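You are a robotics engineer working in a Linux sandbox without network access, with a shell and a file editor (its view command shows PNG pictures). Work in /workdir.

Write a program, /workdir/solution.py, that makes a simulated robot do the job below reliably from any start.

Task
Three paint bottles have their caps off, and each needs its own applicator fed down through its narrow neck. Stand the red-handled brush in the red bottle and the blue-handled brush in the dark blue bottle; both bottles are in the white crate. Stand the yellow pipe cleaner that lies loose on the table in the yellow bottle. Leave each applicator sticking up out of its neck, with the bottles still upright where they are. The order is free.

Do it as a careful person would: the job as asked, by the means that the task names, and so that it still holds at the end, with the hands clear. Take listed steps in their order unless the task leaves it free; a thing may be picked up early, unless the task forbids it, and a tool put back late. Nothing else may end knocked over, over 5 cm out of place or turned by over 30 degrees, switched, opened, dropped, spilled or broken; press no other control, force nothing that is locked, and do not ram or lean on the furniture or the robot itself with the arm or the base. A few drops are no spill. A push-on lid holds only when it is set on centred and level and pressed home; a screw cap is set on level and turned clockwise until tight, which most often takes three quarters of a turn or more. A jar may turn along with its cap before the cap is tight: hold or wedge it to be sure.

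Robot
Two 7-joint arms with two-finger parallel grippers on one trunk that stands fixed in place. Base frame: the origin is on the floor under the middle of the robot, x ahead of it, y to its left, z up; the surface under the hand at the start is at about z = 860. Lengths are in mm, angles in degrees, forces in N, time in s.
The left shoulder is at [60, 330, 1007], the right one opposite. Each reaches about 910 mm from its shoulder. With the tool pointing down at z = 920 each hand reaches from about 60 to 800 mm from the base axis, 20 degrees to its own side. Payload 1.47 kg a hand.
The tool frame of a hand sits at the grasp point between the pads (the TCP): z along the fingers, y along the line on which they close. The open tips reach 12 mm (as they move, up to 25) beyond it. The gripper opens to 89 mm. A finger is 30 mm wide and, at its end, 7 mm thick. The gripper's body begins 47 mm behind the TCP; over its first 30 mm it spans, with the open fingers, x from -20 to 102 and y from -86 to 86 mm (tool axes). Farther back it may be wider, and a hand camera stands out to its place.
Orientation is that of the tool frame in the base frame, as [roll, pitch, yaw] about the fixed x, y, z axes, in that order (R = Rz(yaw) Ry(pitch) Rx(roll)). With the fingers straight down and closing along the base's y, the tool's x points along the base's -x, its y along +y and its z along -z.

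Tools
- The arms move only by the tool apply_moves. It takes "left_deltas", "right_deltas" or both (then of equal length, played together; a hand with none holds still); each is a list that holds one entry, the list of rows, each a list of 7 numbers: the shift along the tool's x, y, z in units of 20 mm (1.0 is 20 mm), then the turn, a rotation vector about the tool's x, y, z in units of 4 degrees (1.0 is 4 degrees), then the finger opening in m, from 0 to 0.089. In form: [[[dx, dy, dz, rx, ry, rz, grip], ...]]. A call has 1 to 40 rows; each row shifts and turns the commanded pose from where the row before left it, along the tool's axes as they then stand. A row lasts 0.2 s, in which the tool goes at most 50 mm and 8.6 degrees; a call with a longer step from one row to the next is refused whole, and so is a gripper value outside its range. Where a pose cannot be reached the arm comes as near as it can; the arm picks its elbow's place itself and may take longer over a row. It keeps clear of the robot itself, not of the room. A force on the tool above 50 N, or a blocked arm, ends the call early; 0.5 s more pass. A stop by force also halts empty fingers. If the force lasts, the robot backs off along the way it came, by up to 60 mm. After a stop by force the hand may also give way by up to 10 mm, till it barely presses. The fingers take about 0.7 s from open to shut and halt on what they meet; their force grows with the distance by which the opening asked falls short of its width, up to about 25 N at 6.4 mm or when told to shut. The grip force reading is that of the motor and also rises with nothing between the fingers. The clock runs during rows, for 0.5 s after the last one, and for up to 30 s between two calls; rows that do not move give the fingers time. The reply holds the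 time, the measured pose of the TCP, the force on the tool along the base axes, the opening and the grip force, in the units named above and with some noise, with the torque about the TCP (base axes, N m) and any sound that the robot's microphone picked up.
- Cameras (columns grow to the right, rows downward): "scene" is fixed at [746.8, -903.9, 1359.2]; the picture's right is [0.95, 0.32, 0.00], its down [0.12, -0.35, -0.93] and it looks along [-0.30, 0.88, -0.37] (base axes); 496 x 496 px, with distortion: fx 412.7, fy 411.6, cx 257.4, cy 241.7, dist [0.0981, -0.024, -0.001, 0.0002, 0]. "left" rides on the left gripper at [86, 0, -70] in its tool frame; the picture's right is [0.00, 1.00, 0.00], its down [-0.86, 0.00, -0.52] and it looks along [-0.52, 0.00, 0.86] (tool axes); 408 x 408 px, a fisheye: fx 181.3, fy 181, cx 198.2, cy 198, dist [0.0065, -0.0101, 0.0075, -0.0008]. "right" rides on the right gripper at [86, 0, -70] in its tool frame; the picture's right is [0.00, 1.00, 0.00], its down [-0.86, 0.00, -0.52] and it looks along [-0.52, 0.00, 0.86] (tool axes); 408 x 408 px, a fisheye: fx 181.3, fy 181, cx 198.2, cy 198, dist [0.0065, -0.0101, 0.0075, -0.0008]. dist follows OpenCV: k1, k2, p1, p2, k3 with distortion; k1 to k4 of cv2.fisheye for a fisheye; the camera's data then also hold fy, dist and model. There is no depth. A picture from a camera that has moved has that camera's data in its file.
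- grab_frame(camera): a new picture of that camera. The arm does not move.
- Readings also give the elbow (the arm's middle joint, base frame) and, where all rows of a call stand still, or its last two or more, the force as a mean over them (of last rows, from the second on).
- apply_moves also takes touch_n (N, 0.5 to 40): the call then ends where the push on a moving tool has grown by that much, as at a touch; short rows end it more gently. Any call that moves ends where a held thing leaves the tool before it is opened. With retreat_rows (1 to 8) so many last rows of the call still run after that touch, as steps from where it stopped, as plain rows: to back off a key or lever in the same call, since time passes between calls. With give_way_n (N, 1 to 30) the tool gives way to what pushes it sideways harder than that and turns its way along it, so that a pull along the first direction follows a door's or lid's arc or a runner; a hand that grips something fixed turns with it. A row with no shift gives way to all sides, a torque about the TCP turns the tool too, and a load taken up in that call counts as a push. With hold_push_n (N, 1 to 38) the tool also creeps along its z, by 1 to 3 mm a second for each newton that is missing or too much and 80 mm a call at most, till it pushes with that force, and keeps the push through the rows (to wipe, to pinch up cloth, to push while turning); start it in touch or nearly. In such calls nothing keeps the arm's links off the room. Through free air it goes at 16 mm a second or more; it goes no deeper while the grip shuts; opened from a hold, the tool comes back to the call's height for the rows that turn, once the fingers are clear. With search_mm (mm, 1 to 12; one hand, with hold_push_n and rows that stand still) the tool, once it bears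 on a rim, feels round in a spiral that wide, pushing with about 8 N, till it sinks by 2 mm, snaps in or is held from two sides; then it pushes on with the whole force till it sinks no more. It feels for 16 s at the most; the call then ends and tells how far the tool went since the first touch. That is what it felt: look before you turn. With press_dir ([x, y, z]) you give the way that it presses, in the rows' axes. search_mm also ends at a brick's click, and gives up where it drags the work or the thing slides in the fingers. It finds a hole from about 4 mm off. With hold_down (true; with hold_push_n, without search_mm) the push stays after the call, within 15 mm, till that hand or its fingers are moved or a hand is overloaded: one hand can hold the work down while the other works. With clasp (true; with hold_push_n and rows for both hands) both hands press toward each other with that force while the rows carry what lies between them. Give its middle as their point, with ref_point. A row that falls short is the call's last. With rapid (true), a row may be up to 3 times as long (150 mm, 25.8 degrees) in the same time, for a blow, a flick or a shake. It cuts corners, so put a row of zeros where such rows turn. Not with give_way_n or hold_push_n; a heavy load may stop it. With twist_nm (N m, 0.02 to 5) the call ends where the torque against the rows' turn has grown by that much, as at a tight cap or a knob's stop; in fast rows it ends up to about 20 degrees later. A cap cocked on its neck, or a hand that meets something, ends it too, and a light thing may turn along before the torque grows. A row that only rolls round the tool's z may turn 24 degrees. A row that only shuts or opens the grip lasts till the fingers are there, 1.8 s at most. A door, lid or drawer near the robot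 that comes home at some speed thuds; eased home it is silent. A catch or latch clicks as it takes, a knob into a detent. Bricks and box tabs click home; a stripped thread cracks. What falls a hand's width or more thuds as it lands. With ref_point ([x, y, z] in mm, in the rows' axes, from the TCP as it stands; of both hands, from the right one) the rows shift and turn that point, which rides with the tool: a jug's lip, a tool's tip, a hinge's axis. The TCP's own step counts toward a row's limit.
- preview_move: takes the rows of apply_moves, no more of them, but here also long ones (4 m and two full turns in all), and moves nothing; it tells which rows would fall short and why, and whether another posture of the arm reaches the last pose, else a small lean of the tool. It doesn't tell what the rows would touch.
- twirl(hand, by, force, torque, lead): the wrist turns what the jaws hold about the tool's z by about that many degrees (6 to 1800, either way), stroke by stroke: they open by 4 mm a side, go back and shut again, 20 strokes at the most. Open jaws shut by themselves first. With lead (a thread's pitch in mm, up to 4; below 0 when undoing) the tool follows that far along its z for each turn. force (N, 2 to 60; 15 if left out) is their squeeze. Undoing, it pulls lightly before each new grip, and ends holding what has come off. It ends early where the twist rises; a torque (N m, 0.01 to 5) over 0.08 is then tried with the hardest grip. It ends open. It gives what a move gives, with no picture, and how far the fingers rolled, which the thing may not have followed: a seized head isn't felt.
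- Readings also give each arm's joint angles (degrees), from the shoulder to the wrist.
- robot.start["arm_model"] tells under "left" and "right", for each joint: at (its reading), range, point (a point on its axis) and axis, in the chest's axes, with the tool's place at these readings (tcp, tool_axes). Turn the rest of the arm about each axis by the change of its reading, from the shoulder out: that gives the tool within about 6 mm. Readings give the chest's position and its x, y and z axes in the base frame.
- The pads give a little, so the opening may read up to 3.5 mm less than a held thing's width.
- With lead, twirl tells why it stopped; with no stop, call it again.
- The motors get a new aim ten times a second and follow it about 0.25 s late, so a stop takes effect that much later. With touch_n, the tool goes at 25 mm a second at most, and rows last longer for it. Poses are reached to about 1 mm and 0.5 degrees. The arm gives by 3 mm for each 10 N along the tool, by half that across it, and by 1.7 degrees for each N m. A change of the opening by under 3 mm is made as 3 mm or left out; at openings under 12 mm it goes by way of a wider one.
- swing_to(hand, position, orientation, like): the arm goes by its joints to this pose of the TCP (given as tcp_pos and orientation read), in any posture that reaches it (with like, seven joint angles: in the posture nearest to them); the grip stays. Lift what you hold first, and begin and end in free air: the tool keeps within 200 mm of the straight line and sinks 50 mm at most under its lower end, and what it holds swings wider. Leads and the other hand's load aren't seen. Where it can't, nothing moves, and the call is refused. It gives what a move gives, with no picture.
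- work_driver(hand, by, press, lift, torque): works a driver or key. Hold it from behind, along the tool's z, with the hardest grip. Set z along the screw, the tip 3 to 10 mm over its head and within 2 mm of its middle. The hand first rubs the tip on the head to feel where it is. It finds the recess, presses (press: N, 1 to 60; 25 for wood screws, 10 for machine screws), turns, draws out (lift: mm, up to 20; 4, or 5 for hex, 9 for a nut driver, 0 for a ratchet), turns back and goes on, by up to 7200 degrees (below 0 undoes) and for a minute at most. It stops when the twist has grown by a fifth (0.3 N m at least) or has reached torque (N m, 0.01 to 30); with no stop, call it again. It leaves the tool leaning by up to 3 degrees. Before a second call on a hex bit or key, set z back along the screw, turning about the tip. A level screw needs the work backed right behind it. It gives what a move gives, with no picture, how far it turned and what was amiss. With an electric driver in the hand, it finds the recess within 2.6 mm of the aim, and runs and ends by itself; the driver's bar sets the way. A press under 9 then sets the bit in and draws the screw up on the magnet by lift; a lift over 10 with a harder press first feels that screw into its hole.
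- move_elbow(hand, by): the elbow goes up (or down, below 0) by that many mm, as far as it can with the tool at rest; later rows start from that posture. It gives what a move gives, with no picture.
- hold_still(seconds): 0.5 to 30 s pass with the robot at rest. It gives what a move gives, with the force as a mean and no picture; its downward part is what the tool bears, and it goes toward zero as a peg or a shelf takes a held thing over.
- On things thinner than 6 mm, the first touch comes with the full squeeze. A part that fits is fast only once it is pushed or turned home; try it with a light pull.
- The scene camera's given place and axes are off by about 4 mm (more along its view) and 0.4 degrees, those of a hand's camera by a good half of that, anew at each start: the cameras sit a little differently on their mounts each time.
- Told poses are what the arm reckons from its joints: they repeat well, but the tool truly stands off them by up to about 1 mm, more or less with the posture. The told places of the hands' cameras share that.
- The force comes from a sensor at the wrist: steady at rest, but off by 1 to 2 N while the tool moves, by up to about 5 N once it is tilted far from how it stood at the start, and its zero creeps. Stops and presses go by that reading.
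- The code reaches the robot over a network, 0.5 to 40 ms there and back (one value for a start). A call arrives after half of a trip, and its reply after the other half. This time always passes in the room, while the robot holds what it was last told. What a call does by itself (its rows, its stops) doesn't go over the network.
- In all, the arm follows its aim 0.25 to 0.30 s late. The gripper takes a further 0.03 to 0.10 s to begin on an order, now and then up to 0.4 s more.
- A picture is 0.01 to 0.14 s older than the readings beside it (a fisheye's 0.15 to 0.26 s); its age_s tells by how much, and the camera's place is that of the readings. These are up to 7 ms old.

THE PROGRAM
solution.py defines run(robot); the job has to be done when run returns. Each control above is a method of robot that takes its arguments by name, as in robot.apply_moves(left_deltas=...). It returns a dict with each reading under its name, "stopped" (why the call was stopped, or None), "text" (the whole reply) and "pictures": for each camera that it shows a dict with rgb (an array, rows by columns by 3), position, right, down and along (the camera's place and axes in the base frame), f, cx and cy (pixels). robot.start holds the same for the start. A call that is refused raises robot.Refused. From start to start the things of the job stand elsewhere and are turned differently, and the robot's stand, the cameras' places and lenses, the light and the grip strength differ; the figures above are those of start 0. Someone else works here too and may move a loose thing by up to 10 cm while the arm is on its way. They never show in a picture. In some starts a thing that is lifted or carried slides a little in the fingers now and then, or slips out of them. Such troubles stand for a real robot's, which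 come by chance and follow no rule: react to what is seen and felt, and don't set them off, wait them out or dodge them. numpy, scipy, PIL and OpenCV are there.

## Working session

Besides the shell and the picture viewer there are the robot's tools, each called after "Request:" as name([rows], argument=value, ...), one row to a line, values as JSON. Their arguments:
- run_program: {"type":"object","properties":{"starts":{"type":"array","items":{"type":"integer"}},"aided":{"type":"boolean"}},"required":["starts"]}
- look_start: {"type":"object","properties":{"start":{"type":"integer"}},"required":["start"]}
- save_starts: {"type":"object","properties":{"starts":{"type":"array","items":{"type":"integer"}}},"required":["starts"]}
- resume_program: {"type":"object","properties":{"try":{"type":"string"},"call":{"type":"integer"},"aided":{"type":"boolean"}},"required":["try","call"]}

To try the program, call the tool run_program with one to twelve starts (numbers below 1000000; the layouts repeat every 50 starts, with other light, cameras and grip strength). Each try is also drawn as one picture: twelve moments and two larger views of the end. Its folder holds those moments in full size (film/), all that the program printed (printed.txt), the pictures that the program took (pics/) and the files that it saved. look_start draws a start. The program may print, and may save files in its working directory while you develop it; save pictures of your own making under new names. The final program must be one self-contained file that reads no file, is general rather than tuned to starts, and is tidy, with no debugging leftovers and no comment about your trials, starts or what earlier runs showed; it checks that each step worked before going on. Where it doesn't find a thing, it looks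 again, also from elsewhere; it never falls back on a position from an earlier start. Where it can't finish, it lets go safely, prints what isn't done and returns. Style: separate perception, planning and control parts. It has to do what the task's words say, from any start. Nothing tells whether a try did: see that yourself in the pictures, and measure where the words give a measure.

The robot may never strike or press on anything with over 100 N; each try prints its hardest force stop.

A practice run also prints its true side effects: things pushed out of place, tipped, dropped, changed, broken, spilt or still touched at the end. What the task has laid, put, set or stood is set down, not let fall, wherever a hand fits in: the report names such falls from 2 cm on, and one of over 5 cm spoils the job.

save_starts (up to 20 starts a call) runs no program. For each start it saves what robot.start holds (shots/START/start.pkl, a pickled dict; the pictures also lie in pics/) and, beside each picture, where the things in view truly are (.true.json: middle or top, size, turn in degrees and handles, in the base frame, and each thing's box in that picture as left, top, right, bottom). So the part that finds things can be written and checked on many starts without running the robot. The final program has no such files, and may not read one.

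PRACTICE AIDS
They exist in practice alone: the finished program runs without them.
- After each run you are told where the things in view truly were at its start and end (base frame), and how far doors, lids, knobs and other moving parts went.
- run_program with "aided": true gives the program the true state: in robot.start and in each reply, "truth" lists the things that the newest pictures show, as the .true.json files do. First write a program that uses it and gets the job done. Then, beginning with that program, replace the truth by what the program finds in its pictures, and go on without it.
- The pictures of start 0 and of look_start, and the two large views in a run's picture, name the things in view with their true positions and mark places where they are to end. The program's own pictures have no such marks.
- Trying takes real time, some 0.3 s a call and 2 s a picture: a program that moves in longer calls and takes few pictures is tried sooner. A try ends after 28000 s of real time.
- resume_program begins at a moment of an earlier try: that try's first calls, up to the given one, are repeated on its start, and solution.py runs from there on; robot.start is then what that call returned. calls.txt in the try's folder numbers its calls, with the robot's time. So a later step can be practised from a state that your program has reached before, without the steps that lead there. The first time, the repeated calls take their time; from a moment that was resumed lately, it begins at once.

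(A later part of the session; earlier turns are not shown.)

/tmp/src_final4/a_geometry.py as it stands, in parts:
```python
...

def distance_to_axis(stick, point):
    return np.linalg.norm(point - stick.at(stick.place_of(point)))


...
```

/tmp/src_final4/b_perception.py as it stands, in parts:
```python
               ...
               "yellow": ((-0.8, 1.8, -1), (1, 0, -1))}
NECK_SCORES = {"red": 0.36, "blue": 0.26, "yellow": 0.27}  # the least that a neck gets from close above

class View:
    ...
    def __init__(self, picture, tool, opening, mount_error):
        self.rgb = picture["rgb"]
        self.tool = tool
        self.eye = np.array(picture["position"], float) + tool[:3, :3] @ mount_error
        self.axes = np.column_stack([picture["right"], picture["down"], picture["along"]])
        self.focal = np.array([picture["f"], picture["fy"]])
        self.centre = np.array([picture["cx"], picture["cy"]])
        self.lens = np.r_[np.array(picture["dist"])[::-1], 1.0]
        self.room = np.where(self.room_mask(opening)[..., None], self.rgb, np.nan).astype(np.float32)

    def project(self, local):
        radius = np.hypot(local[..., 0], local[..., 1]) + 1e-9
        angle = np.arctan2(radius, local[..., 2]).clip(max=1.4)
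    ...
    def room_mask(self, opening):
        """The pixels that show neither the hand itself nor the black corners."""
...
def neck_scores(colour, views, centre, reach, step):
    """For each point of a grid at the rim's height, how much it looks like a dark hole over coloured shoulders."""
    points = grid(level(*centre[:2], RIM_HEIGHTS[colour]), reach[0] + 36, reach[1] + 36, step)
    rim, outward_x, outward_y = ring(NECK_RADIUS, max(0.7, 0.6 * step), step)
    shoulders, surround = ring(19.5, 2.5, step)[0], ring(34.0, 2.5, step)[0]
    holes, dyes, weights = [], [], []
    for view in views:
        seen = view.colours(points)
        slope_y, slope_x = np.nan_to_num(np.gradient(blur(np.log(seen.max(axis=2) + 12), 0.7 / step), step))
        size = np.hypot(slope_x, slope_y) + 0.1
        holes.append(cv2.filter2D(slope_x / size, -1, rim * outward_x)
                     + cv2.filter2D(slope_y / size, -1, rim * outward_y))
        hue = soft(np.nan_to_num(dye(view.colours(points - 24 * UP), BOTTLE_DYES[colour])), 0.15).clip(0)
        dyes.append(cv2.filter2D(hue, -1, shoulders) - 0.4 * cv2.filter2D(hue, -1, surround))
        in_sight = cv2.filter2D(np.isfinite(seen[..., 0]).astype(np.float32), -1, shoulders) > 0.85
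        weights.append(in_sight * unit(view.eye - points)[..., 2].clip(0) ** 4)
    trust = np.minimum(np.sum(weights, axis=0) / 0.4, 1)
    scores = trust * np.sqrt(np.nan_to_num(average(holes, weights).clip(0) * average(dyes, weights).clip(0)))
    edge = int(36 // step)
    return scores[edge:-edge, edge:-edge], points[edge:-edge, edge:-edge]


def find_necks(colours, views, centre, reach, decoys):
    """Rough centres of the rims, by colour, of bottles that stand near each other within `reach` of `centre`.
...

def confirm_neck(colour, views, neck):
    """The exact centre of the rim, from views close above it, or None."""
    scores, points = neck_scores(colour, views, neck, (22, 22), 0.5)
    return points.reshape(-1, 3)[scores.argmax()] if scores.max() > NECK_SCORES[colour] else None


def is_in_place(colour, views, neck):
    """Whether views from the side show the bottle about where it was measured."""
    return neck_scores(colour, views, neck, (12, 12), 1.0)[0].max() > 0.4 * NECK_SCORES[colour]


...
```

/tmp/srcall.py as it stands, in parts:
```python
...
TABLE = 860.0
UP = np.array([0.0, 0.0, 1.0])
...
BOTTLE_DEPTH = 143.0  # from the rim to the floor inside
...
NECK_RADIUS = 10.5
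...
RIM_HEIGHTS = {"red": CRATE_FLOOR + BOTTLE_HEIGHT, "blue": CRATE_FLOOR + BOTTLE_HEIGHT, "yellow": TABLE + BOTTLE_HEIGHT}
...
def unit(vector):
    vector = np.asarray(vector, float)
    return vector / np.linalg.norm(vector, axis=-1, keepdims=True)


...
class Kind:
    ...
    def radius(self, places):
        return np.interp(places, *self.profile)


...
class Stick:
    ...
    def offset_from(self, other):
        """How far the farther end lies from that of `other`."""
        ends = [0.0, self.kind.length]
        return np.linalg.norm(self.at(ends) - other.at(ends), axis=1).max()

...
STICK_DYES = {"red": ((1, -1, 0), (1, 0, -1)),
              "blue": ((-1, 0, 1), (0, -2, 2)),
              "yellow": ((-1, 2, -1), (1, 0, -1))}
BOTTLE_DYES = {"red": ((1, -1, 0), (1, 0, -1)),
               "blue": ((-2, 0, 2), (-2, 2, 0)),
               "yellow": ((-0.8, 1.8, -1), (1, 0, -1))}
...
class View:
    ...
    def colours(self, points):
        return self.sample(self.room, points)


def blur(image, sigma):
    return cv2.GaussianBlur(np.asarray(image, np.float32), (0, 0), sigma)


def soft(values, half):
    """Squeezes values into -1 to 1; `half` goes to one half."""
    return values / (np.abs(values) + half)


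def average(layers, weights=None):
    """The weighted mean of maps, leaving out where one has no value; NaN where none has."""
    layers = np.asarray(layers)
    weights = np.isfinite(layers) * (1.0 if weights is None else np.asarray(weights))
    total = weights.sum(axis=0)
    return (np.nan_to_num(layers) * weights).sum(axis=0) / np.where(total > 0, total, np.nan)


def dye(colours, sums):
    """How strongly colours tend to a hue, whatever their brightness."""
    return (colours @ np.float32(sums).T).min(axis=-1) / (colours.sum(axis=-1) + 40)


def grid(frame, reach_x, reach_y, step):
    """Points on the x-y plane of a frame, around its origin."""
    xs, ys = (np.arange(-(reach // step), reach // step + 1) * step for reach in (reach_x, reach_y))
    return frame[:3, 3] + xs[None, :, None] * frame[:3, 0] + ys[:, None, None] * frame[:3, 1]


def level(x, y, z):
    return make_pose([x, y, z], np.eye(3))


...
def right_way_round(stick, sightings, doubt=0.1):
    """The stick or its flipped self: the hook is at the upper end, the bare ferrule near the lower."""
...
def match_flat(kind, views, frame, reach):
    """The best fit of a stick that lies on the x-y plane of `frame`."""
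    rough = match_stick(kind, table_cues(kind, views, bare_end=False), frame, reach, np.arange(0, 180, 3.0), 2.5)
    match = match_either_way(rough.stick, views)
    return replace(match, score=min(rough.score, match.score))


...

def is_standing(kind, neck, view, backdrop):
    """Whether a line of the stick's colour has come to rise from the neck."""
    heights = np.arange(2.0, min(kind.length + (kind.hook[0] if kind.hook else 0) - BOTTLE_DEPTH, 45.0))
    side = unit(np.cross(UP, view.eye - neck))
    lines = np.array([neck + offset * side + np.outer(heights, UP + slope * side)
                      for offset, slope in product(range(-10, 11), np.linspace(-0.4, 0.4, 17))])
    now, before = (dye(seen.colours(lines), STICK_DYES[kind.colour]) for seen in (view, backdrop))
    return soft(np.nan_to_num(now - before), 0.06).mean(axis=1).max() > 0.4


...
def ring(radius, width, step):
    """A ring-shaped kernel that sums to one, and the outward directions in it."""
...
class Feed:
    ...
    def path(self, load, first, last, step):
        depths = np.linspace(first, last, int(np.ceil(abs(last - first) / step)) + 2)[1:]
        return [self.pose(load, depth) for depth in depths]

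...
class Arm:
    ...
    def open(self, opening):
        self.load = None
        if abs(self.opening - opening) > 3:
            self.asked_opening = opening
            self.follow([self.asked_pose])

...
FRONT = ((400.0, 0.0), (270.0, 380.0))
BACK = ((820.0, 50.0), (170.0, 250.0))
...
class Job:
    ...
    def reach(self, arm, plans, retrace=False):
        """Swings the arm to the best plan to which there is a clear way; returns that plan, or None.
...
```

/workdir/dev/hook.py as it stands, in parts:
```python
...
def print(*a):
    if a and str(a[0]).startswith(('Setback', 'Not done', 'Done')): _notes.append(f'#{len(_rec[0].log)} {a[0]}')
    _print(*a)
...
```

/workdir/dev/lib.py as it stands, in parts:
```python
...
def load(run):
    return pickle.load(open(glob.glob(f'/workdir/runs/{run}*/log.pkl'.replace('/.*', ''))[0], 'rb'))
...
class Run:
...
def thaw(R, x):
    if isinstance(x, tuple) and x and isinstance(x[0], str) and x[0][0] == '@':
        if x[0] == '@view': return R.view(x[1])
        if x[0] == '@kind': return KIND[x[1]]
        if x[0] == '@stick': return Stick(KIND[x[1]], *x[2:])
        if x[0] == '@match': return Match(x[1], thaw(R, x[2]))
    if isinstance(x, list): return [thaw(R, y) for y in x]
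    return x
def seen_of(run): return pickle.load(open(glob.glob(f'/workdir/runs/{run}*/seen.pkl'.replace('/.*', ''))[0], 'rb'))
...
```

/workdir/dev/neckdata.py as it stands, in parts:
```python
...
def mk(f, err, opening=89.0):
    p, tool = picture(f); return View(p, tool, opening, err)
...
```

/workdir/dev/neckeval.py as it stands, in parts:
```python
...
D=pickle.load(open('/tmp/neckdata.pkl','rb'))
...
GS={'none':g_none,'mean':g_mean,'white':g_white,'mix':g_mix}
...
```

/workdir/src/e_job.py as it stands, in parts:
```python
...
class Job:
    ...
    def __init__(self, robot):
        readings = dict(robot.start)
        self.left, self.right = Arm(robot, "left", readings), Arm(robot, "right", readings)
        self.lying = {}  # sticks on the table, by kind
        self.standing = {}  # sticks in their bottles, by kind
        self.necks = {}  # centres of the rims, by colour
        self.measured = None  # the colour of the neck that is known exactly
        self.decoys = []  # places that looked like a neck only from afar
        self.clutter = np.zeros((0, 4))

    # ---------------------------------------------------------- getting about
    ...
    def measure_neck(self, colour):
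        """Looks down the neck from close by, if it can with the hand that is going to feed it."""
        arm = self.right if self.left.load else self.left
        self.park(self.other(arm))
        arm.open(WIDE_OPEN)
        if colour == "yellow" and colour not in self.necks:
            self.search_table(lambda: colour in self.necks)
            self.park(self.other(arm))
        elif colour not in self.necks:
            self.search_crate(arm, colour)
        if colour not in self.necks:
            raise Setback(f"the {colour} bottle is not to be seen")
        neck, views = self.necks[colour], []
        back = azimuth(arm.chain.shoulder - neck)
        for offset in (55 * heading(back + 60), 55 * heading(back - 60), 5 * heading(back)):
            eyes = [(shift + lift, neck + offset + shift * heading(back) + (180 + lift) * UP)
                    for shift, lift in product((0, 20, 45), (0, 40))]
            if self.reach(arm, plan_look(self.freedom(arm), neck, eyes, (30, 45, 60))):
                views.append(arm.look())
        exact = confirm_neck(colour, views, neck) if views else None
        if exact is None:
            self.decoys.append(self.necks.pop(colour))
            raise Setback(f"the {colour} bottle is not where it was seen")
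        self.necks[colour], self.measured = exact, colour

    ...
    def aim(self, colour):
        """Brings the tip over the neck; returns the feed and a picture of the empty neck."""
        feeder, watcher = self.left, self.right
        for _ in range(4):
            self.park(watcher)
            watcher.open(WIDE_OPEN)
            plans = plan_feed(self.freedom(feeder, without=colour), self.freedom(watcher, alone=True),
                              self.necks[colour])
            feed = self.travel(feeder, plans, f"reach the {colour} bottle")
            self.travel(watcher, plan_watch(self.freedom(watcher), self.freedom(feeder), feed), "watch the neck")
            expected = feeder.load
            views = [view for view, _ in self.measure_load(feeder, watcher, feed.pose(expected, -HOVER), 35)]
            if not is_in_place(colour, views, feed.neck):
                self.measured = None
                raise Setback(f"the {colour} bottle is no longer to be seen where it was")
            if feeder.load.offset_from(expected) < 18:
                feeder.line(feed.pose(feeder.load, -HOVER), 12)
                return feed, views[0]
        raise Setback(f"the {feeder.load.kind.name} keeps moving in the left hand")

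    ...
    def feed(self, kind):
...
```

```bash
cd /workdir; python3 - <<'E'
import pickle, numpy as np, collections
rows=pickle.load(open('/tmp/neckrows.pkl','rb'))
for key in (('blue','search','mix',0.5),('blue','close','mix',0.5),('red','search','mix',0.5)):
    x=np.array([r[4:] for r in rows if r[:4]==key])
    c=collections.defaultdict(list)
    for r in x: c[tuple((np.round(r[5:7]/20)*20).astype(int).tolist())].append((r[2],r[9],r[10]))
    print(key,'true h',x[:,7].min().round(2),np.median(x[:,7]).round(2),'dye',x[:,8].min().round(2),np.median(x[:,8]).round(2))
    for k,v in sorted(c.items(),key=lambda kv:-len(kv[1]))[:6]: print('   ',k,len(v),np.max(v,0).round(2),np.median(v,0).round(2))
E
cat > dev/neckeval2.py <<'E'
import sys; sys.path.insert(0,'/workdir/dev')
from neckeval import *
def parts2(colour, views, centre, reach, step, g):
    points = grid(level(*centre[:2], RIM_HEIGHTS[colour]), reach[0] + 36, reach[1] + 36, step)
    rim, outward_x, outward_y = ring(NECK_RADIUS, max(0.7, 0.6 * step), step)
    (shoulders, ox, oy), surround = ring(19.5, 2.5, step), ring(34.0, 2.5, step)[0]
    holes, hues, weights = [], [], []
    for view in views:
        seen = view.colours(points)
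        slope_y, slope_x = np.nan_to_num(np.gradient(blur(np.log(seen.max(axis=2) + 12), 0.7 / step), step))
        size = np.hypot(slope_x, slope_y) + 0.1
        holes.append(cv2.filter2D(slope_x / size, -1, rim * outward_x) + cv2.filter2D(slope_y / size, -1, rim * outward_y))
        hues.append(soft(np.nan_to_num(dye(view.colours(points - 24 * UP)*np.float32(g(view)), S.BOTTLE_DYES[colour])), 0.15).clip(0))
        in_sight = cv2.filter2D(np.isfinite(seen[..., 0]).astype(np.float32), -1, shoulders) > 0.85
        weights.append(in_sight * unit(view.eye - points)[..., 2].clip(0) ** 4)
    trust = np.minimum(np.sum(weights, axis=0) / 0.4, 1)
    hue=np.nan_to_num(average(hues,weights)); out=cv2.filter2D(hue,-1,surround)
    def sector(p):
        ks=[shoulders*((ox*np.cos(a)+oy*np.sin(a)).clip(0))**p for a in np.radians(np.arange(0,360,60))]
        return np.min([cv2.filter2D(hue,-1,k/k.sum()) for k in ks],axis=0)
    whole=cv2.filter2D(hue,-1,shoulders); s1=sector(1); s4=sector(4)
    ds={'whole':whole-.4*out,'s1':s1-.4*out,'s4':s4-.4*out,'s1n':s1,'s4n':s4,'s1w':(s1+whole)/2-.4*out}
    e = int(36 // step); c=lambda x:x[e:-e,e:-e]
    return c(trust), c(np.nan_to_num(average(holes, weights)).clip(0)), {k:c(d.clip(0)) for k,d in ds.items()}, c(points)
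if __name__=='__main__':
    g=GS[sys.argv[1]]; seen=set(); rows=[]
    for name,rec in D.items():
        n=int(name.split('start')[1])
        if n in seen or len(rec['close'])<3: continue
        seen.add(n)
        for c in ('blue','red','yellow'):
            t=rec['necks'][c]
            for stage in ('search','close'):
                if stage=='search' and c=='yellow': continue
                vs=[mk(f,rec['err']) for f in (rec['search'] if stage=='search' else rec['close'][c])]
                tr,h,dy,p=parts2(c,vs,BACK[0],BACK[1],1.5,g) if stage=='search' else parts2(c,vs,t,(130,130),1.0,g)
                d=np.linalg.norm(p[...,:2]-t[:2],axis=2); near=d<14; far=d>30
                for k in dy:
                    m=tr*np.sqrt(h*dy[k]); b=np.where(near,m,0).argmax(); f=np.where(far,m,0).argmax()
                    rows.append((c,stage,k,n,m.flat[b],m.flat[f],*(p.reshape(-1,3)[b]-t)[:2]))
    for key in dict.fromkeys(r[:3] for r in rows):
        x=np.array([r[3:] for r in rows if r[:3]==key]); ra=x[:,1]/x[:,2]
        print(*key,'true %.2f %.2f %.2f'%(x[:,1].min(),np.percentile(x[:,1],5),np.median(x[:,1])),'false %.2f %.2f %.2f'%(np.median(x[:,2]),np.percentile(x[:,2],95),x[:,2].max()),'ratio %.2f (%d)'%(ra.min(),x[ra.argmin(),0]),'err %.2f %.1f'%(np.sqrt((x[:,3:5]**2).sum(1).mean()),np.hypot(*x[:,3:5].T).max()))
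E
export OMP_NUM_THREADS=1; python3 dev/neckeval2.py mean > /tmp/ne_mean.txt 2>&1 & sleep 2; python3 dev/neckeval2.py mix > /tmp/ne_mix.txt 2>&1; wait; echo MEAN; cat /tmp/ne_mean.txt; echo MIX; cat /tmp/ne_mix.txt
```

```text
('blue', 'search', 'mix', 0.5) true h 0.31 0.49 dye 0.3 0.43
    (-80, 200) 35 [0.36 0.35 0.49] [0.31 0.27 0.4 ]
    (-140, 140) 22 [0.33 0.43 0.26] [0.31 0.41 0.24]
    (-80, 220) 20 [0.33 0.29 0.46] [0.3  0.24 0.39]
    (-80, 180) 11 [0.35 0.41 0.31] [0.32 0.35 0.28]
    (-60, 220) 4 [0.3  0.24 0.38] [0.29 0.24 0.35]
    (-100, 140) 3 [0.28 0.31 0.27] [0.27 0.28 0.27]
('blue', 'close', 'mix', 0.5) true h 0.4 0.54 dye 0.22 0.38
    (-40, 120) 33 [0.3  0.42 0.36] [0.26 0.38 0.28]
    (-100, -120) 20 [0.27 0.39 0.26] [0.22 0.3  0.18]
    (-80, 120) 17 [0.3 0.5 0.2] [0.27 0.42 0.17]
    (-40, 60) 11 [0.24 0.29 0.21] [0.22 0.25 0.19]
    (-80, -120) 9 [0.26 0.29 0.24] [0.23 0.26 0.22]
    (40, -40) 3 [0.21 0.16 0.28] [0.21 0.16 0.27]
('red', 'search', 'mix', 0.5) true h 0.35 0.5 dye 0.48 0.53
    (0, 40) 52 [0.33 0.32 0.36] [0.3  0.27 0.33]
    (140, -60) 16 [0.32 0.4  0.25] [0.27 0.35 0.21]
    (60, -280) 10 [0.34 0.35 0.35] [0.3  0.3  0.31]
    (-40, 0) 5 [0.27 0.33 0.24] [0.26 0.32 0.22]
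    (-20, 240) 5 [0.26 0.33 0.23] [0.25 0.3  0.21]
    (-180, 200) 4 [0.3  0.33 0.29] [0.29 0.3  0.28]
MEAN
blue search whole true 0.37 0.42 0.46 false 0.29 0.33 0.36 ratio 1.22 (114) err 2.35 4.6
blue search s1 true 0.30 0.35 0.42 false 0.24 0.28 0.31 ratio 1.28 (130) err 2.28 5.7
blue search s4 true 0.26 0.32 0.40 false 0.23 0.27 0.29 ratio 1.13 (130) err 2.45 5.7
blue search s1n true 0.32 0.37 0.44 false 0.30 0.33 0.35 ratio 1.14 (130) err 2.31 5.7
blue search s4n true 0.27 0.34 0.43 false 0.29 0.32 0.35 ratio 0.95 (141) err 2.44 5.7
blue search s1w true 0.34 0.39 0.44 false 0.25 0.30 0.33 ratio 1.28 (24) err 2.23 4.5
blue close whole true 0.37 0.39 0.46 false 0.25 0.30 0.32 ratio 1.35 (28) err 1.96 5.1
blue close s1 true 0.26 0.29 0.39 false 0.23 0.29 0.31 ratio 1.11 (28) err 2.27 6.1
blue close s4 true 0.23 0.27 0.36 false 0.23 0.28 0.30 ratio 1.04 (28) err 2.48 6.1
blue close s1n true 0.28 0.32 0.41 false 0.27 0.32 0.34 ratio 1.01 (28) err 2.21 6.1
blue close s4n true 0.25 0.29 0.39 false 0.27 0.32 0.33 ratio 0.96 (28) err 2.35 6.1
blue close s1w true 0.32 0.35 0.42 false 0.24 0.29 0.32 ratio 1.25 (28) err 2.08 6.1
red search whole true 0.41 0.45 0.51 false 0.28 0.31 0.35 ratio 1.41 (141) err 1.77 3.6
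red search s1 true 0.39 0.44 0.49 false 0.21 0.26 0.29 ratio 1.78 (105) err 1.78 3.6
red search s4 true 0.39 0.43 0.49 false 0.20 0.25 0.28 ratio 1.79 (105) err 1.79 4.0
red search s1n true 0.43 0.48 0.53 false 0.24 0.29 0.34 ratio 1.69 (27) err 1.81 3.6
red search s4n true 0.42 0.48 0.53 false 0.24 0.28 0.33 ratio 1.71 (27) err 1.78 3.6
red search s1w true 0.40 0.45 0.50 false 0.24 0.28 0.31 ratio 1.68 (105) err 1.82 3.6
red close whole true 0.47 0.52 0.55 false 0.26 0.27 0.29 ratio 1.82 (143) err 1.54 3.6
red close s1 true 0.45 0.51 0.54 false 0.19 0.22 0.24 ratio 2.09 (143) err 1.56 3.6
red close s4 true 0.45 0.50 0.54 false 0.16 0.19 0.21 ratio 2.47 (71) err 1.54 3.6
red close s1n true 0.49 0.55 0.59 false 0.22 0.24 0.27 ratio 2.04 (143) err 1.55 3.6
red close s4n true 0.49 0.55 0.58 false 0.19 0.22 0.24 ratio 2.45 (71) err 1.54 3.6
red close s1w true 0.46 0.51 0.55 false 0.21 0.24 0.26 ratio 1.94 (143) err 1.55 3.6
yellow close whole true 0.34 0.37 0.47 false 0.12 0.17 0.20 ratio 2.08 (19) err 1.48 2.8
yellow close s1 true 0.18 0.28 0.41 false 0.08 0.11 0.13 ratio 2.15 (143) err 1.46 2.8
yellow close s4 true 0.15 0.26 0.39 false 0.07 0.11 0.12 ratio 2.17 (143) err 1.54 4.5
yellow close s1n true 0.18 0.30 0.42 false 0.10 0.15 0.17 ratio 1.84 (143) err 1.48 3.0
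yellow close s4n true 0.15 0.28 0.40 false 0.10 0.14 0.17 ratio 1.81 (143) err 1.55 4.5
yellow close s1w true 0.29 0.33 0.44 false 0.10 0.14 0.15 ratio 2.31 (19) err 1.46 2.8
MIX
blue search whole true 0.36 0.41 0.45 false 0.28 0.32 0.36 ratio 1.23 (24) err 2.30 4.6
blue search s1 true 0.29 0.35 0.41 false 0.21 0.28 0.31 ratio 1.28 (143) err 2.25 5.7
blue search s4 true 0.25 0.31 0.40 false 0.21 0.26 0.29 ratio 1.32 (130) err 2.41 5.7
blue search s1n true 0.30 0.35 0.42 false 0.26 0.31 0.33 ratio 1.20 (24) err 2.28 5.7
blue search s4n true 0.25 0.32 0.41 false 0.25 0.29 0.32 ratio 1.08 (141) err 2.37 5.7
blue search s1w true 0.32 0.38 0.43 false 0.24 0.30 0.33 ratio 1.26 (24) err 2.25 4.5
blue close whole true 0.35 0.38 0.45 false 0.22 0.26 0.29 ratio 1.54 (28) err 1.95 5.1
blue close s1 true 0.25 0.29 0.37 false 0.20 0.25 0.28 ratio 1.26 (28) err 2.34 6.1
blue close s4 true 0.23 0.26 0.35 false 0.19 0.24 0.27 ratio 1.21 (28) err 2.58 6.1
blue close s1n true 0.26 0.30 0.39 false 0.23 0.27 0.30 ratio 1.13 (28) err 2.28 6.1
blue close s4n true 0.23 0.27 0.37 false 0.22 0.26 0.30 ratio 1.07 (28) err 2.45 6.1
blue close s1w true 0.30 0.33 0.41 false 0.21 0.25 0.28 ratio 1.41 (28) err 2.09 6.1
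red search whole true 0.42 0.46 0.51 false 0.29 0.32 0.37 ratio 1.35 (105) err 1.76 3.6
red search s1 true 0.40 0.44 0.50 false 0.22 0.28 0.30 ratio 1.67 (105) err 1.82 3.6
red search s4 true 0.40 0.44 0.49 false 0.21 0.26 0.28 ratio 1.68 (105) err 1.76 3.6
red search s1n true 0.44 0.49 0.55 false 0.26 0.31 0.35 ratio 1.66 (27) err 1.81 3.6
red search s4n true 0.44 0.49 0.54 false 0.25 0.30 0.34 ratio 1.72 (27) err 1.81 3.6
red search s1w true 0.41 0.45 0.50 false 0.25 0.29 0.32 ratio 1.57 (105) err 1.83 3.6
red close whole true 0.48 0.52 0.56 false 0.26 0.28 0.30 ratio 1.75 (143) err 1.53 3.6
red close s1 true 0.46 0.51 0.55 false 0.20 0.23 0.26 ratio 1.98 (143) err 1.55 3.6
red close s4 true 0.46 0.51 0.54 false 0.17 0.20 0.22 ratio 2.38 (143) err 1.53 3.6
red close s1n true 0.51 0.56 0.60 false 0.23 0.25 0.29 ratio 1.95 (143) err 1.53 3.6
red close s4n true 0.50 0.56 0.59 false 0.21 0.23 0.25 ratio 2.25 (143) err 1.54 3.6
red close s1w true 0.47 0.52 0.55 false 0.22 0.25 0.28 ratio 1.86 (143) err 1.55 3.6
yellow close whole true 0.34 0.38 0.46 false 0.12 0.16 0.19 ratio 2.19 (19) err 1.47 2.8
yellow close s1 true 0.27 0.30 0.41 false 0.08 0.12 0.14 ratio 2.22 (19) err 1.44 2.8
yellow close s4 true 0.24 0.28 0.39 false 0.07 0.11 0.12 ratio 2.19 (19) err 1.44 2.8
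yellow close s1n true 0.28 0.31 0.42 false 0.10 0.15 0.16 ratio 1.98 (19) err 1.44 2.8
yellow close s4n true 0.25 0.30 0.41 false 0.10 0.14 0.16 ratio 1.95 (19) err 1.46 3.0
yellow close s1w true 0.32 0.34 0.44 false 0.09 0.14 0.15 ratio 2.38 (19) err 1.44 2.8
```

```bash
cd /workdir; python3 - <<'E'
p='src/b_perception.py'; s=open(p).read()
s=s.replace('''NECK_SCORES = {"red": 0.36, "blue": 0.26, "yellow": 0.27}  # the least that a neck gets from close above''',
'''NECK_SCORES = {"red": 0.36, "blue": 0.28, "yellow": 0.26}  # the least that a neck gets from close above''')
s=s.replace('''        self.room = np.where(self.room_mask(opening)[..., None], self.rgb, np.nan).astype(np.float32)
''','''        self.room = np.where(self.room_mask(opening)[..., None], self.rgb, np.nan).astype(np.float32)
        light = np.sqrt(np.nanmean(self.room ** 2, axis=(0, 1)))
        self.tint = light / light.mean()  # of the light and the camera together
''')
old=s[s.index('    holes, dyes, weights = [], [], []\n'):s.index('    edge = int(36 // step)')]
new='''    holes, hues, weights = [], [], []
    for view in views:
        seen = view.colours(points)
        slope_y, slope_x = np.nan_to_num(np.gradient(blur(np.log(seen.max(axis=2) + 12), 0.7 / step), step))
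        size = np.hypot(slope_x, slope_y) + 0.1
        holes.append(cv2.filter2D(slope_x / size, -1, rim * outward_x)
                     + cv2.filter2D(slope_y / size, -1, rim * outward_y))
        hues.append(soft(dye(view.colours(points - 24 * UP) / view.tint, BOTTLE_DYES[colour]), 0.15).clip(0))
        in_sight = cv2.filter2D(np.isfinite(seen[..., 0]).astype(np.float32), -1, shoulders) > 0.85
        weights.append(in_sight * unit(view.eye - points)[..., 2].clip(0) ** 4)
    hole, hue = np.nan_to_num([average(holes, weights), average(np.nan_to_num(hues), weights)])
    colouring = cv2.filter2D(hue, -1, shoulders) - 0.4 * cv2.filter2D(hue, -1, surround)
    scores = np.minimum(np.sum(weights, axis=0) / 0.4, 1) * np.sqrt(hole.clip(0) * colouring.clip(0))
'''
s=s.replace(old,new)
old=s[s.index('def confirm_neck('):s.index('def is_in_place(')]
new='''def confirm_neck(colour, views, neck, decoys):
    """The exact centre of the rim, from views close above it, or None.

    A decoy that a new search has again found to be the likeliest place passes with less.
    """
    scores, points = neck_scores(colour, views, neck, (22, 22), 0.5)
    share = 0.75 if any(np.linalg.norm(neck - decoy) < 10 for decoy in decoys) else 1.0
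    return points.reshape(-1, 3)[scores.argmax()] if scores.max() > share * NECK_SCORES[colour] else None


'''
s=s.replace(old,new)
open(p,'w').write(s)
p='src/e_job.py'; s=open(p).read()
s=s.replace("confirm_neck(colour, views, neck) if views","confirm_neck(colour, views, neck, self.decoys) if views")
open(p,'w').write(s)
E
cat > dev/neckeval3.py <<'E'
import sys; sys.path.insert(0,'/workdir/dev')
from neckdata import *
D=pickle.load(open('/tmp/neckdata.pkl','rb'))
P=float(sys.argv[1]); seen=set(); rows=[]
def mk2(f,err):
    v=mk(f,err)
    if P!=2: l=np.nanmean(v.room**P,axis=(0,1))**(1/P); v.tint=l/l.mean()
    return v
wrong=[]
for name,rec in D.items():
    n=int(name.split('start')[1])
    if n in seen or len(rec['close'])<3: continue
    seen.add(n); sv=[mk2(f,rec['err']) for f in rec['search']]
    found=find_necks(['blue','red'],sv,*BACK,[])
    wrong+=[(n,c) for c in ('blue','red') if c not in found or np.linalg.norm(found[c]-rec['necks'][c])>10]
    for c in ('blue','red','yellow'):
        t=rec['necks'][c]
        for stage in ('search','close'):
            if stage=='search' and c=='yellow': continue
            m,p=neck_scores(c,sv,BACK[0],BACK[1],1.5) if stage=='search' else neck_scores(c,[mk2(f,rec['err']) for f in rec['close'][c]],t,(130,130),1.0)
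            d=np.linalg.norm(p[...,:2]-t[:2],axis=2); b=np.where(d<14,m,0).argmax(); f=np.where(d>30,m,0).argmax()
            rows.append((c,stage,n,m.flat[b],m.flat[f],*(p.reshape(-1,3)[b]-t)[:2]))
print('P',P,'wrong',wrong)
for key in dict.fromkeys(r[:2] for r in rows):
    x=np.array([r[2:] for r in rows if r[:2]==key]); ra=x[:,1]/x[:,2]
    print(*key,'true %.2f %.2f %.2f'%(x[:,1].min(),np.percentile(x[:,1],5),np.median(x[:,1])),'false %.2f %.2f %.2f'%(np.median(x[:,2]),np.percentile(x[:,2],95),x[:,2].max()),'ratio %.2f (%d)'%(ra.min(),x[ra.argmin(),0]),'err %.2f %.1f'%(np.sqrt((x[:,3:5]**2).sum(1).mean()),np.hypot(*x[:,3:5].T).max()))
E
export OMP_NUM_THREADS=1; python3 dev/neckeval3.py 2 > /tmp/ne2.txt 2>&1 & sleep 2; python3 dev/neckeval3.py 1.3 > /tmp/ne1.txt 2>&1; wait; cat /tmp/ne2.txt /tmp/ne1.txt
```

```text
P 2.0 wrong []
blue search true 0.36 0.41 0.46 false 0.28 0.32 0.36 ratio 1.23 (114) err 2.31 4.6
blue close true 0.35 0.38 0.45 false 0.22 0.26 0.29 ratio 1.52 (28) err 1.96 5.1
red search true 0.42 0.46 0.51 false 0.28 0.32 0.37 ratio 1.35 (105) err 1.76 3.6
red close true 0.48 0.52 0.55 false 0.26 0.28 0.30 ratio 1.75 (143) err 1.53 3.6
yellow close true 0.34 0.38 0.47 false 0.13 0.16 0.20 ratio 2.17 (19) err 1.47 2.8
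P 1.3 wrong []
blue search true 0.37 0.41 0.46 false 0.29 0.32 0.36 ratio 1.22 (114) err 2.30 4.6
blue close true 0.36 0.39 0.45 false 0.24 0.29 0.31 ratio 1.40 (28) err 1.96 5.1
red search true 0.42 0.45 0.51 false 0.28 0.32 0.36 ratio 1.39 (105) err 1.76 3.6
red close true 0.48 0.52 0.55 false 0.26 0.27 0.29 ratio 1.79 (143) err 1.54 3.6
yellow close true 0.34 0.38 0.47 false 0.12 0.17 0.20 ratio 2.12 (19) err 1.48 2.8
```

```bash
cd /workdir; cat dev/replay.py; cat dev/flats.py; ls runs/*/seen.pkl | cut -c6-8 | uniq -c | tr '\n' ';'
```

```text
"""Feeds a try's logged replies to solution.py again, to get its seen.pkl."""
import sys, os, pickle, shutil, io, contextlib; sys.path.insert(0,'/workdir')
import solution
class Replay:
    class Refused(Exception): pass
    def __init__(s, d): s.start, s.log = pickle.load(open(d + '/log.pkl', 'rb')); s.i = 0
    def __getattr__(s, name):
        def call(**k):
            e = s.log[s.i]; s.i += 1; assert e[0] == name, (s.i, e[0], name)
            if isinstance(e[2], str): raise s.Refused(e[2])
            return e[2]
        return call
d = os.path.abspath(sys.argv[1]); w = '/tmp/rp_' + os.path.basename(d); os.makedirs(w, exist_ok=True); os.chdir(w)
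with contextlib.redirect_stdout(io.StringIO()): solution.run(Replay(d))
shutil.copy('seen.pkl', d); shutil.rmtree(w); print(d, solution._notes)
import sys,os; sys.path.insert(0,'/workdir/dev')
from lib import *
part,parts=int(sys.argv[1]),int(sys.argv[2])
runs=[os.path.basename(os.path.dirname(f)) for f in sorted(glob.glob('/workdir/runs/0[12]*/seen.pkl'))]
for run in runs[part::parts]:
    try: R=Run(run+'/.'); seen=seen_of(run+'/.')
    except Exception as e: continue
    for name,n,a,r,who in seen:
        if name!='find_lying' or len(a[1])<4: continue
        try: kind,views=thaw(R,a[0]),thaw(R,a[1])
        except Exception: continue
        fr=level(*FRONT[0],TABLE+kind.radius(kind.length/2))
        A=Agreement(kind,views); f=match_flat(kind,views,fr,FRONT[1]); p=match_propped(A,fr,FRONT[1])
        d=min(p.stick.offset_from(f.stick),p.stick.flipped().offset_from(f.stick))
        print(run,n,kind.colour,len(views),'%.2f %.2f %.2f %.2f'%(f.score,A.on(f.stick),p.score,A.on(p.stick)),'%.0f %.0f'%(d,p.stick.at([0,kind.length])[:,2].max()-TABLE),'%.0f %.0f'%tuple(f.stick.at(kind.length/2)[:2]),flush=True)
      6 012;     12 013;     12 014;      2 015;     12 016;     10 017;      8 018;      1 020;      8 024;      3 027;      5 030;      1 031;      1 032;      1 033;      1 034;      1 035;
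```

```bash
cd /workdir; cat > /tmp/t1.py <<'E'
import sys; sys.path.insert(0,'/workdir/dev')
from neckdata import *
D=pickle.load(open('/tmp/neckdata.pkl','rb')); seen=set(); rows=[]
for name,rec in D.items():
    n=int(name.split('start')[1])
    if n in seen or len(rec['close'])<3: continue
    seen.add(n); r=[n]
    for side in ('left','right'):
        fs=sorted(glob.glob(f'runs/{name}/pics/*_{side}.png'))[1:4]
        vs=[mk(f,np.zeros(3)) for f in fs]
        t=np.mean([v.tint for v in vs],0); tab=np.concatenate([v.colours(grid(level(350,50,TABLE),100,150,5)).reshape(-1,3) for v in vs]); tab=np.nanmedian(tab,0)
        r+=[t[0]/t[1],t[2]/t[1],tab[0]/tab[1],tab[2]/tab[1],tab[1]]
    v=mk(rec['close']['blue'][2],np.zeros(3)); r+=[v.tint[0]/v.tint[1],v.tint[2]/v.tint[1]]
    rows.append(r)
x=np.array(rows); np.set_printoptions(precision=2)
print('      n | left tint r b, table r b g | right tint r b, table r b g | crate tint')
for q in (0,5,50,95,100): print(q,np.percentile(x,q,axis=0))
for n in (141,143,106): print(x[x[:,0]==n][0])
E
python3 /tmp/t1.py
```

```text
      n | left tint r b, table r b g | right tint r b, table r b g | crate tint
0 [  3.     0.93   0.91   0.89   0.92  83.2    0.97   0.9    0.93   0.93 105.63   1.1    0.83]
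5 [ 11.35   1.     0.93   0.97   0.96  96.17   1.01   0.93   0.98   0.95 111.15   1.13   0.86]
50 [ 69.5    1.05   0.97   1.03   1.02 111.99   1.06   0.98   1.02   1.   136.91   1.24   0.89]
95 [141.65   1.1    1.     1.09   1.06 141.65   1.12   1.04   1.08   1.04 167.92   1.3    0.95]
100 [147.     1.14   1.04   1.13   1.09 160.     1.15   1.06   1.11   1.08 177.41   1.35   0.97]
[141.     1.11   0.93   1.1    1.   108.2    1.13   0.93   1.09   0.96 132.66   1.21   0.89]
[143.     1.12   0.91   1.08   0.96  96.55   1.12   0.91   1.07   0.94 140.06   1.34   0.83]
[106.     1.07   0.94   1.05   1.   106.4    1.07   0.95   1.04   0.95 119.21   1.26   0.85]
```

```bash
cd /workdir; cat > dev/margins.py <<'E'
"""Scores of the recorded perception calls under added colour casts, with and without white balance."""
import sys,os; sys.path.insert(0,'/workdir/dev')
from lib import *
import srcall as S, copy
part,parts=int(sys.argv[1]),int(sys.argv[2]); WHAT=sys.argv[3].split(',')
runs=[os.path.basename(os.path.dirname(f)) for f in sorted(glob.glob('/workdir/runs/0*/seen.pkl')) if 16<=int(f.split('/')[-2][:3])<=27]
runs=list({r.split('start')[1]:r for r in runs}.values())
CASTS={'as is':(1,1,1),'warm':(1.08,1,.93),'cold':(.93,1,1.08),'magenta':(1.04,.95,1.04)}
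def cast(x,g,bal):
    if isinstance(x,View):
        v=copy.copy(x); v.room=(x.room*np.float32(g)).clip(0,255); l=np.sqrt(np.nanmean(v.room**2,axis=(0,1))); v.tint=l/l.mean()
        if bal: v.room=v.room/v.tint; v.tint=np.ones(3,np.float32)
        return v
    return [cast(y,g,bal) for y in x] if isinstance(x,list) else x
last=[None]; ss=S.search_stick
def spy(*a): last[0]=ss(*a); return last[0]
S.search_stick=spy
def standing(kind, neck, view, backdrop):
    heights = np.arange(2.0, min(kind.length + (kind.hook[0] if kind.hook else 0) - BOTTLE_DEPTH, 45.0))
    side = unit(np.cross(UP, view.eye - neck))
    lines = np.array([neck + offset * side + np.outer(heights, UP + slope * side) for offset, slope in product(range(-10, 11), np.linspace(-0.4, 0.4, 17))])
    now, before = (dye(seen.colours(lines), STICK_DYES[kind.colour]) for seen in (view, backdrop))
    return soft(np.nan_to_num(now - before), 0.06).mean(axis=1).max()
rows=[]
for run in runs[part::parts]:
    R=Run(run+'/.'); done=set()
    for name,n,a,r,who in seen_of(run+'/.'):
        if name not in WHAT: continue
        a=thaw(R,a); r=thaw(R,r)
        if r is None or r is False or r is np.False_: continue
        col=a[0] if isinstance(a[0],str) else a[0].colour if isinstance(a[0],Kind) else a[0].kind.colour
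        key=(name,col,'aim' in who)
        if key in done or (name=='find_lying' and len(a[1])<4): continue
        done.add(key)
        for cn,g in CASTS.items():
            for bal in (0,1):
                b=cast(a,g,bal); off=0
                try:
                    if name=='is_in_place': sc=neck_scores(b[0],b[1],b[2],(12,12),1.0)[0].max()/NECK_SCORES[col]
                    elif name=='is_standing': sc=standing(*b)
                    elif name=='find_lying':
                        m=match_flat(b[0],b[1],level(*FRONT[0],TABLE+b[0].radius(b[0].length/2)),FRONT[1]); sc=m.score
                        off=right_way_round(m.stick,[(v,np.eye(4)) for v in b[1]],0.0).offset_from(r)
                    else:
                        getattr(S,name)(*b); sc=last[0].score; off=last[0].stick.offset_from(r)
                except Exception as e: print(run,name,repr(e)); break
                rows.append((name+('/aim' if key[2] else ''),col,cn,bal,run,n,sc,off))
pickle.dump(rows,open(f'/tmp/margins_{WHAT[0]}_{part}.pkl','wb'))
E
cat > dev/margins_show.py <<'E'
import sys,glob,pickle,numpy as np
rows=[r for f in glob.glob(f'/tmp/margins_{sys.argv[1]}_*.pkl') for r in pickle.load(open(f,'rb'))]
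for k in sorted({r[:2] for r in rows}):
    print(*k, len([r for r in rows if r[:4]==(*k,'as is',0)]))
    for bal in (0,1):
        s='   bal' if bal else '   raw'
        for cn in dict.fromkeys(r[2] for r in rows):
            x=np.array([r[6:] for r in rows if r[:4]==(*k,cn,bal)])
            s+=' | %s %.2f %.2f off>6: %d'%(cn,x[:,0].min(),np.median(x[:,0]),(x[:,1]>6).sum())
        print(s)
E
export OMP_NUM_THREADS=1; W=is_in_place,is_standing,confirm_lying,find_held; (time python3 dev/margins.py 0 2 $W) > /tmp/mg0.txt 2>&1 & sleep 2; python3 dev/margins.py 1 2 $W > /tmp/mg1.txt 2>&1; wait; tail -n 5 /tmp/mg0.txt /tmp/mg1.txt; python3 dev/margins_show.py is_in_place
```

```text
Still running in the background as job /tmp/bash_jobs.1000/ced954792e2d (pid 12647).
```

```bash
cat /tmp/bash_jobs.1000/ced954792e2d/stdout | cut -c1-200
```

```text
==> /tmp/mg0.txt <==

real	12m56.793s
user	12m42.099s
sys	0m1.849s

==> /tmp/mg1.txt <==
confirm_lying blue 40
   raw | as is 0.11 0.32 off>6: 0 | warm 0.12 0.32 off>6: 2 | cold 0.12 0.31 off>6: 0 | magenta 0.11 0.32 off>6: 1
   bal | as is 0.12 0.31 off>6: 1 | warm 0.12 0.32 off>6: 1 | cold 0.12 0.32 off>6: 1 | magenta 0.12 0.31 off>6: 1
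confirm_lying red 40
   raw | as is 0.07 0.35 off>6: 0 | warm 0.07 0.35 off>6: 0 | cold 0.06 0.35 off>6: 0 | magenta 0.07 0.35 off>6: 0
   bal | as is 0.07 0.34 off>6: 0 | warm 0.07 0.34 off>6: 0 | cold 0.06 0.34 off>6: 0 | magenta 0.06 0.34 off>6: 0
confirm_lying yellow 40
   raw | as is 0.51 0.54 off>6: 0 | warm 0.49 0.53 off>6: 0 | cold 0.53 0.56 off>6: 0 | magenta 0.51 0.54 off>6: 0
   bal | as is 0.52 0.55 off>6: 0 | warm 0.52 0.55 off>6: 0 | cold 0.52 0.55 off>6: 0 | magenta 0.52 0.55 off>6: 0
find_held blue 40
   raw | as is 0.19 0.25 off>6: 0 | warm 0.19 0.25 off>6: 0 | cold 0.20 0.26 off>6: 0 | magenta 0.19 0.25 off>6: 0
   bal | as is 0.21 0.26 off>6: 0 | warm 0.20 0.26 off>6: 0 | cold 0.21 0.26 off>6: 0 | magenta 0.21 0.26 off>6: 0
find_held red 40
   raw | as is 0.09 0.23 off>6: 0 | warm 0.10 0.23 off>6: 0 | cold 0.09 0.23 off>6: 0 | magenta 0.09 0.23 off>6: 0
   bal | as is 0.09 0.23 off>6: 0 | warm 0.09 0.23 off>6: 0 | cold 0.09 0.23 off>6: 0 | magenta 0.09 0.23 off>6: 0
find_held yellow 40
   raw | as is 0.19 0.24 off>6: 0 | warm 0.19 0.23 off>6: 0 | cold 0.20 0.24 off>6: 0 | magenta 0.18 0.23 off>6: 0
   bal | as is 0.20 0.24 off>6: 0 | warm 0.20 0.24 off>6: 0 | cold 0.20 0.24 off>6: 0 | magenta 0.20 0.24 off>6: 0
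find_held/aim blue 40
   raw | as is 0.26 0.34 off>6: 0 | warm 0.25 0.33 off>6: 0 | cold 0.26 0.34 off>6: 0 | magenta 0.26 0.34 off>6: 0
   bal | as is 0.27 0.34 off>6: 0 | warm 0.27 0.34 off>6: 0 | cold 0.26 0.34 off>6: 0 | magenta 0.27 0.34 off>6: 0
find_held/aim red 40
   raw | as is 0.28 0.31 off>6: 0 | warm 0.28 0.31 off>6: 0 | cold 0.28 0.31 off>6: 0 | magenta 0.28 0.31 off>6: 0
   bal | as is 0.29 0.31 off>6: 0 | warm 0.29 0.31 off>6: 0 | cold 0.29 0.31 off>6: 0 | magenta 0.29 0.31 off>6: 0
find_held/aim yellow 40
   raw | as is 0.25 0.32 off>6: 0 | warm 0.24 0.32 off>6: 0 | cold 0.25 0.33 off>6: 0 | magenta 0.22 0.31 off>6: 1
   bal | as is 0.23 0.33 off>6: 0 | warm 0.22 0.33 off>6: 0 | cold 0.23 0.33 off>6: 0 | magenta 0.23 0.33 off>6: 0
is_in_place/aim blue 40
   raw | as is 1.33 1.61 off>6: 0 | warm 1.34 1.62 off>6: 0 | cold 1.32 1.61 off>6: 0 | magenta 1.33 1.62 off>6: 0
   bal | as is 1.32 1.61 off>6: 0 | warm 1.32 1.61 off>6: 0 | cold 1.31 1.61 off>6: 0 | magenta 1.32 1.61 off>6: 0
is_in_place/aim red 40
   raw | as is 0.96 1.40 off>6: 0 | warm 0.96 1.40 off>6: 0 | cold 0.95 1.39 off>6: 0 | magenta 0.96 1.40 off>6: 0
   bal | as is 0.94 1.39 off>6: 0 | warm 0.95 1.39 off>6: 0 | cold 0.94 1.39 off>6: 0 | magenta 0.95 1.39 off>6: 0
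is_in_place/aim yellow 40
   raw | as is 0.57 1.46 off>6: 0 | warm 0.50 1.42 off>6: 0 | cold 0.57 1.46 off>6: 0 | magenta 0.54 1.45 off>6: 0
   bal | as is 0.66 1.46 off>6: 0 | warm 0.63 1.44 off>6: 0 | cold 0.66 1.45 off>6: 0 | magenta 0.65 1.45 off>6: 0
is_standing blue 40
   raw | as is 0.56 0.80 off>6: 0 | warm 0.57 0.80 off>6: 0 | cold 0.52 0.79 off>6: 0 | magenta 0.54 0.80 off>6: 0
   bal | as is 0.56 0.81 off>6: 0 | warm 0.56 0.81 off>6: 0 | cold 0.56 0.81 off>6: 0 | magenta 0.56 0.81 off>6: 0
is_standing red 40
   raw | as is 0.49 0.79 off>6: 0 | warm 0.49 0.79 off>6: 0 | cold 0.49 0.79 off>6: 0 | magenta 0.48 0.78 off>6: 0
   bal | as is 0.48 0.78 off>6: 0 | warm 0.48 0.78 off>6: 0 | cold 0.48 0.78 off>6: 0 | magenta 0.48 0.78 off>6: 0
is_standing yellow 40
   raw | as is 0.48 0.74 off>6: 0 | warm 0.53 0.73 off>6: 0 | cold 0.36 0.74 off>6: 0 | magenta 0.48 0.73 off>6: 0
   bal | as is 0.24 0.75 off>6: 0 | warm 0.27 0.75 off>6: 0 | cold 0.24 0.75 off>6: 0 | magenta 0.26 0.75 off>6: 0
```

```bash
cd /workdir; for d in runs/019* runs/02[4-9]* runs/036*; do grep -h "^Setback" $d/printed.txt | sed 's/[0-9]\+/N/g' | sort -u | sed "s|^|$(basename $d) |"; done | cut -c1-170; python3 - <<'E'
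import glob,pickle
rows=[r for f in glob.glob('/tmp/margins_is_in_place_*.pkl') for r in pickle.load(open(f,'rb'))]
for k in ('is_in_place/aim','is_standing','find_held','confirm_lying'):
    print(k,[(r[1],r[4],r[5],round(float(r[6]),2)) for r in sorted((r for r in rows if r[0]==k and r[2:4]==('as is',0)),key=lambda r:r[6])[:6]])
E
```

```text
025_start103 Setback: the right arm has no clear way to rest.
025_start106 Setback: the blue bottle is not where it was seen.
027_start3 Setback: the red brush slipped out of the right hand.
028_start115 Setback: the blue brush slipped out of the right hand.
028_start116 Setback: the blue brush slipped out of the right hand.
029_start128 Setback: the red brush slipped out of the right hand.
029_start130 Setback: the blue brush is not to be seen on the table.
029_start130 Setback: the blue brush slipped out of the right hand.
029_start135 Setback: the red brush slipped out of the right hand.
036_start137 Setback: the left hand ended N mm and N degrees off its aim (stopped: stopped (right hand): the held thing left the tool; the commanded pose is now the measu
036_start141 Setback: the blue bottle is not to be seen.
036_start141 Setback: the blue bottle is not where it was seen.
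036_start143 Setback: the blue bottle is not to be seen.
036_start143 Setback: the blue bottle is not where it was seen.
036_start147 Setback: the red brush slipped out of the right hand.
is_in_place/aim [('yellow', '027_start53', 186, 0.57), ('yellow', '027_start103', 163, 0.68), ('yellow', '027_start3', 193, 0.88), ('red', '018_start66', 151, 0.96), ('red', '017_start32', 111, 1.1), ('yellow', '017_start35', 156, 1.16)]
is_standing [('yellow', '018_start50', 172, 0.48), ('red', '024_start70', 133, 0.49), ('yellow', '027_start103', 171, 0.52), ('blue', '024_start71', 71, 0.56), ('yellow', '018_start56', 165, 0.57), ('blue', '020_start45', 70, 0.57)]
find_held [('red', '017_start32', 96, 0.09), ('red', '024_start71', 96, 0.16), ('red', '018_start52', 124, 0.18), ('red', '024_start95', 94, 0.18), ('red', '016_start22', 94, 0.19), ('blue', '016_start23', 47, 0.19)]
confirm_lying [('red', '017_start35', 85, 0.07), ('blue', '017_start33', 64, 0.11), ('blue', '017_start32', 37, 0.14), ('blue', '018_start57', 37, 0.14), ('blue', '016_start25', 37, 0.14), ('blue', '018_start50', 38, 0.15)]
```

```bash
cd /workdir; python3 - <<'E'
p='src/a_geometry.py'; s=open(p).read()
s=s.replace('''def distance_to_axis(stick, point):''','''def is_among(place, places):
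    return any(np.linalg.norm(place - other) < 10 for other in places)


def distance_to_axis(stick, point):''')
open(p,'w').write(s)
p='src/b_perception.py'; s=open(p).read()
s=s.replace('''    share = 0.75 if any(np.linalg.norm(neck - decoy) < 10 for decoy in decoys) else 1.0
    return points.reshape(-1, 3)[scores.argmax()] if scores.max() > share * NECK_SCORES[colour] else None''',
'''    least = NECK_SCORES[colour] * (0.75 if is_among(neck, decoys) else 1.0)
    return points.reshape(-1, 3)[scores.argmax()] if scores.max() > least else None''')
open(p,'w').write(s)
p='src/e_job.py'; s=open(p).read()
s=s.replace('''        self.decoys = []  # places that looked like a neck only from afar
''','''        self.decoys = []  # places that looked like a neck only from afar
        self.doubted = []  # places where a neck did not show from the side and had to be measured anew
''')
s=s.replace('''            if not is_in_place(colour, views, feed.neck):
                self.measured = None
''','''            if not (is_in_place(colour, views, feed.neck) or is_among(feed.neck, self.doubted)):
                self.doubted.append(feed.neck)
                self.measured = None
''')
open(p,'w').write(s)
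E
diff -r /tmp/src_final4 src; ./build.sh final; awk 'length>120{print FILENAME": "FNR}' solution.py; python3 -c "import solution"; cp solution.py /tmp/solution_final5.py; rm -rf /tmp/src_final5; cp -r src /tmp/src_final5; md5sum solution.py
```

```text
diff -r /tmp/src_final4/a_geometry.py src/a_geometry.py
201a202,205
> def is_among(place, places):
>     return any(np.linalg.norm(place - other) < 10 for other in places)
> 
> 
diff -r /tmp/src_final4/b_perception.py src/b_perception.py
20c20
< NECK_SCORES = {"red": 0.36, "blue": 0.26, "yellow": 0.27}  # the least that a neck gets from close above
---
> NECK_SCORES = {"red": 0.36, "blue": 0.28, "yellow": 0.26}  # the least that a neck gets from close above
34a35,36
>         light = np.sqrt(np.nanmean(self.room ** 2, axis=(0, 1)))
>         self.tint = light / light.mean()  # of the light and the camera together
378c380
<     holes, dyes, weights = [], [], []
---
>     holes, hues, weights = [], [], []
385,386c387
<         hue = soft(np.nan_to_num(dye(view.colours(points - 24 * UP), BOTTLE_DYES[colour])), 0.15).clip(0)
<         dyes.append(cv2.filter2D(hue, -1, shoulders) - 0.4 * cv2.filter2D(hue, -1, surround))
---
>         hues.append(soft(dye(view.colours(points - 24 * UP) / view.tint, BOTTLE_DYES[colour]), 0.15).clip(0))
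389,390c390,392
<     trust = np.minimum(np.sum(weights, axis=0) / 0.4, 1)
<     scores = trust * np.sqrt(np.nan_to_num(average(holes, weights).clip(0) * average(dyes, weights).clip(0)))
---
>     hole, hue = np.nan_to_num([average(holes, weights), average(np.nan_to_num(hues), weights)])
>     colouring = cv2.filter2D(hue, -1, shoulders) - 0.4 * cv2.filter2D(hue, -1, surround)
>     scores = np.minimum(np.sum(weights, axis=0) / 0.4, 1) * np.sqrt(hole.clip(0) * colouring.clip(0))
414,415c416,420
< def confirm_neck(colour, views, neck):
<     """The exact centre of the rim, from views close above it, or None."""
---
> def confirm_neck(colour, views, neck, decoys):
>     """The exact centre of the rim, from views close above it, or None.
> 
>     A decoy that a new search has again found to be the likeliest place passes with less.
>     """
417c422,423
<     return points.reshape(-1, 3)[scores.argmax()] if scores.max() > NECK_SCORES[colour] else None
---
>     least = NECK_SCORES[colour] * (0.75 if is_among(neck, decoys) else 1.0)
>     return points.reshape(-1, 3)[scores.argmax()] if scores.max() > least else None
diff -r /tmp/src_final4/e_job.py src/e_job.py
27a28
>         self.doubted = []  # places where a neck did not show from the side and had to be measured anew
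159c160
<         exact = confirm_neck(colour, views, neck) if views else None
---
>         exact = confirm_neck(colour, views, neck, self.decoys) if views else None
296c297,298
<             if not is_in_place(colour, views, feed.neck):
---
>             if not (is_in_place(colour, views, feed.neck) or is_among(feed.neck, self.doubted)):
>                 self.doubted.append(feed.neck)
bb90688271334de1375ff1c00ed72e51  solution.py
```

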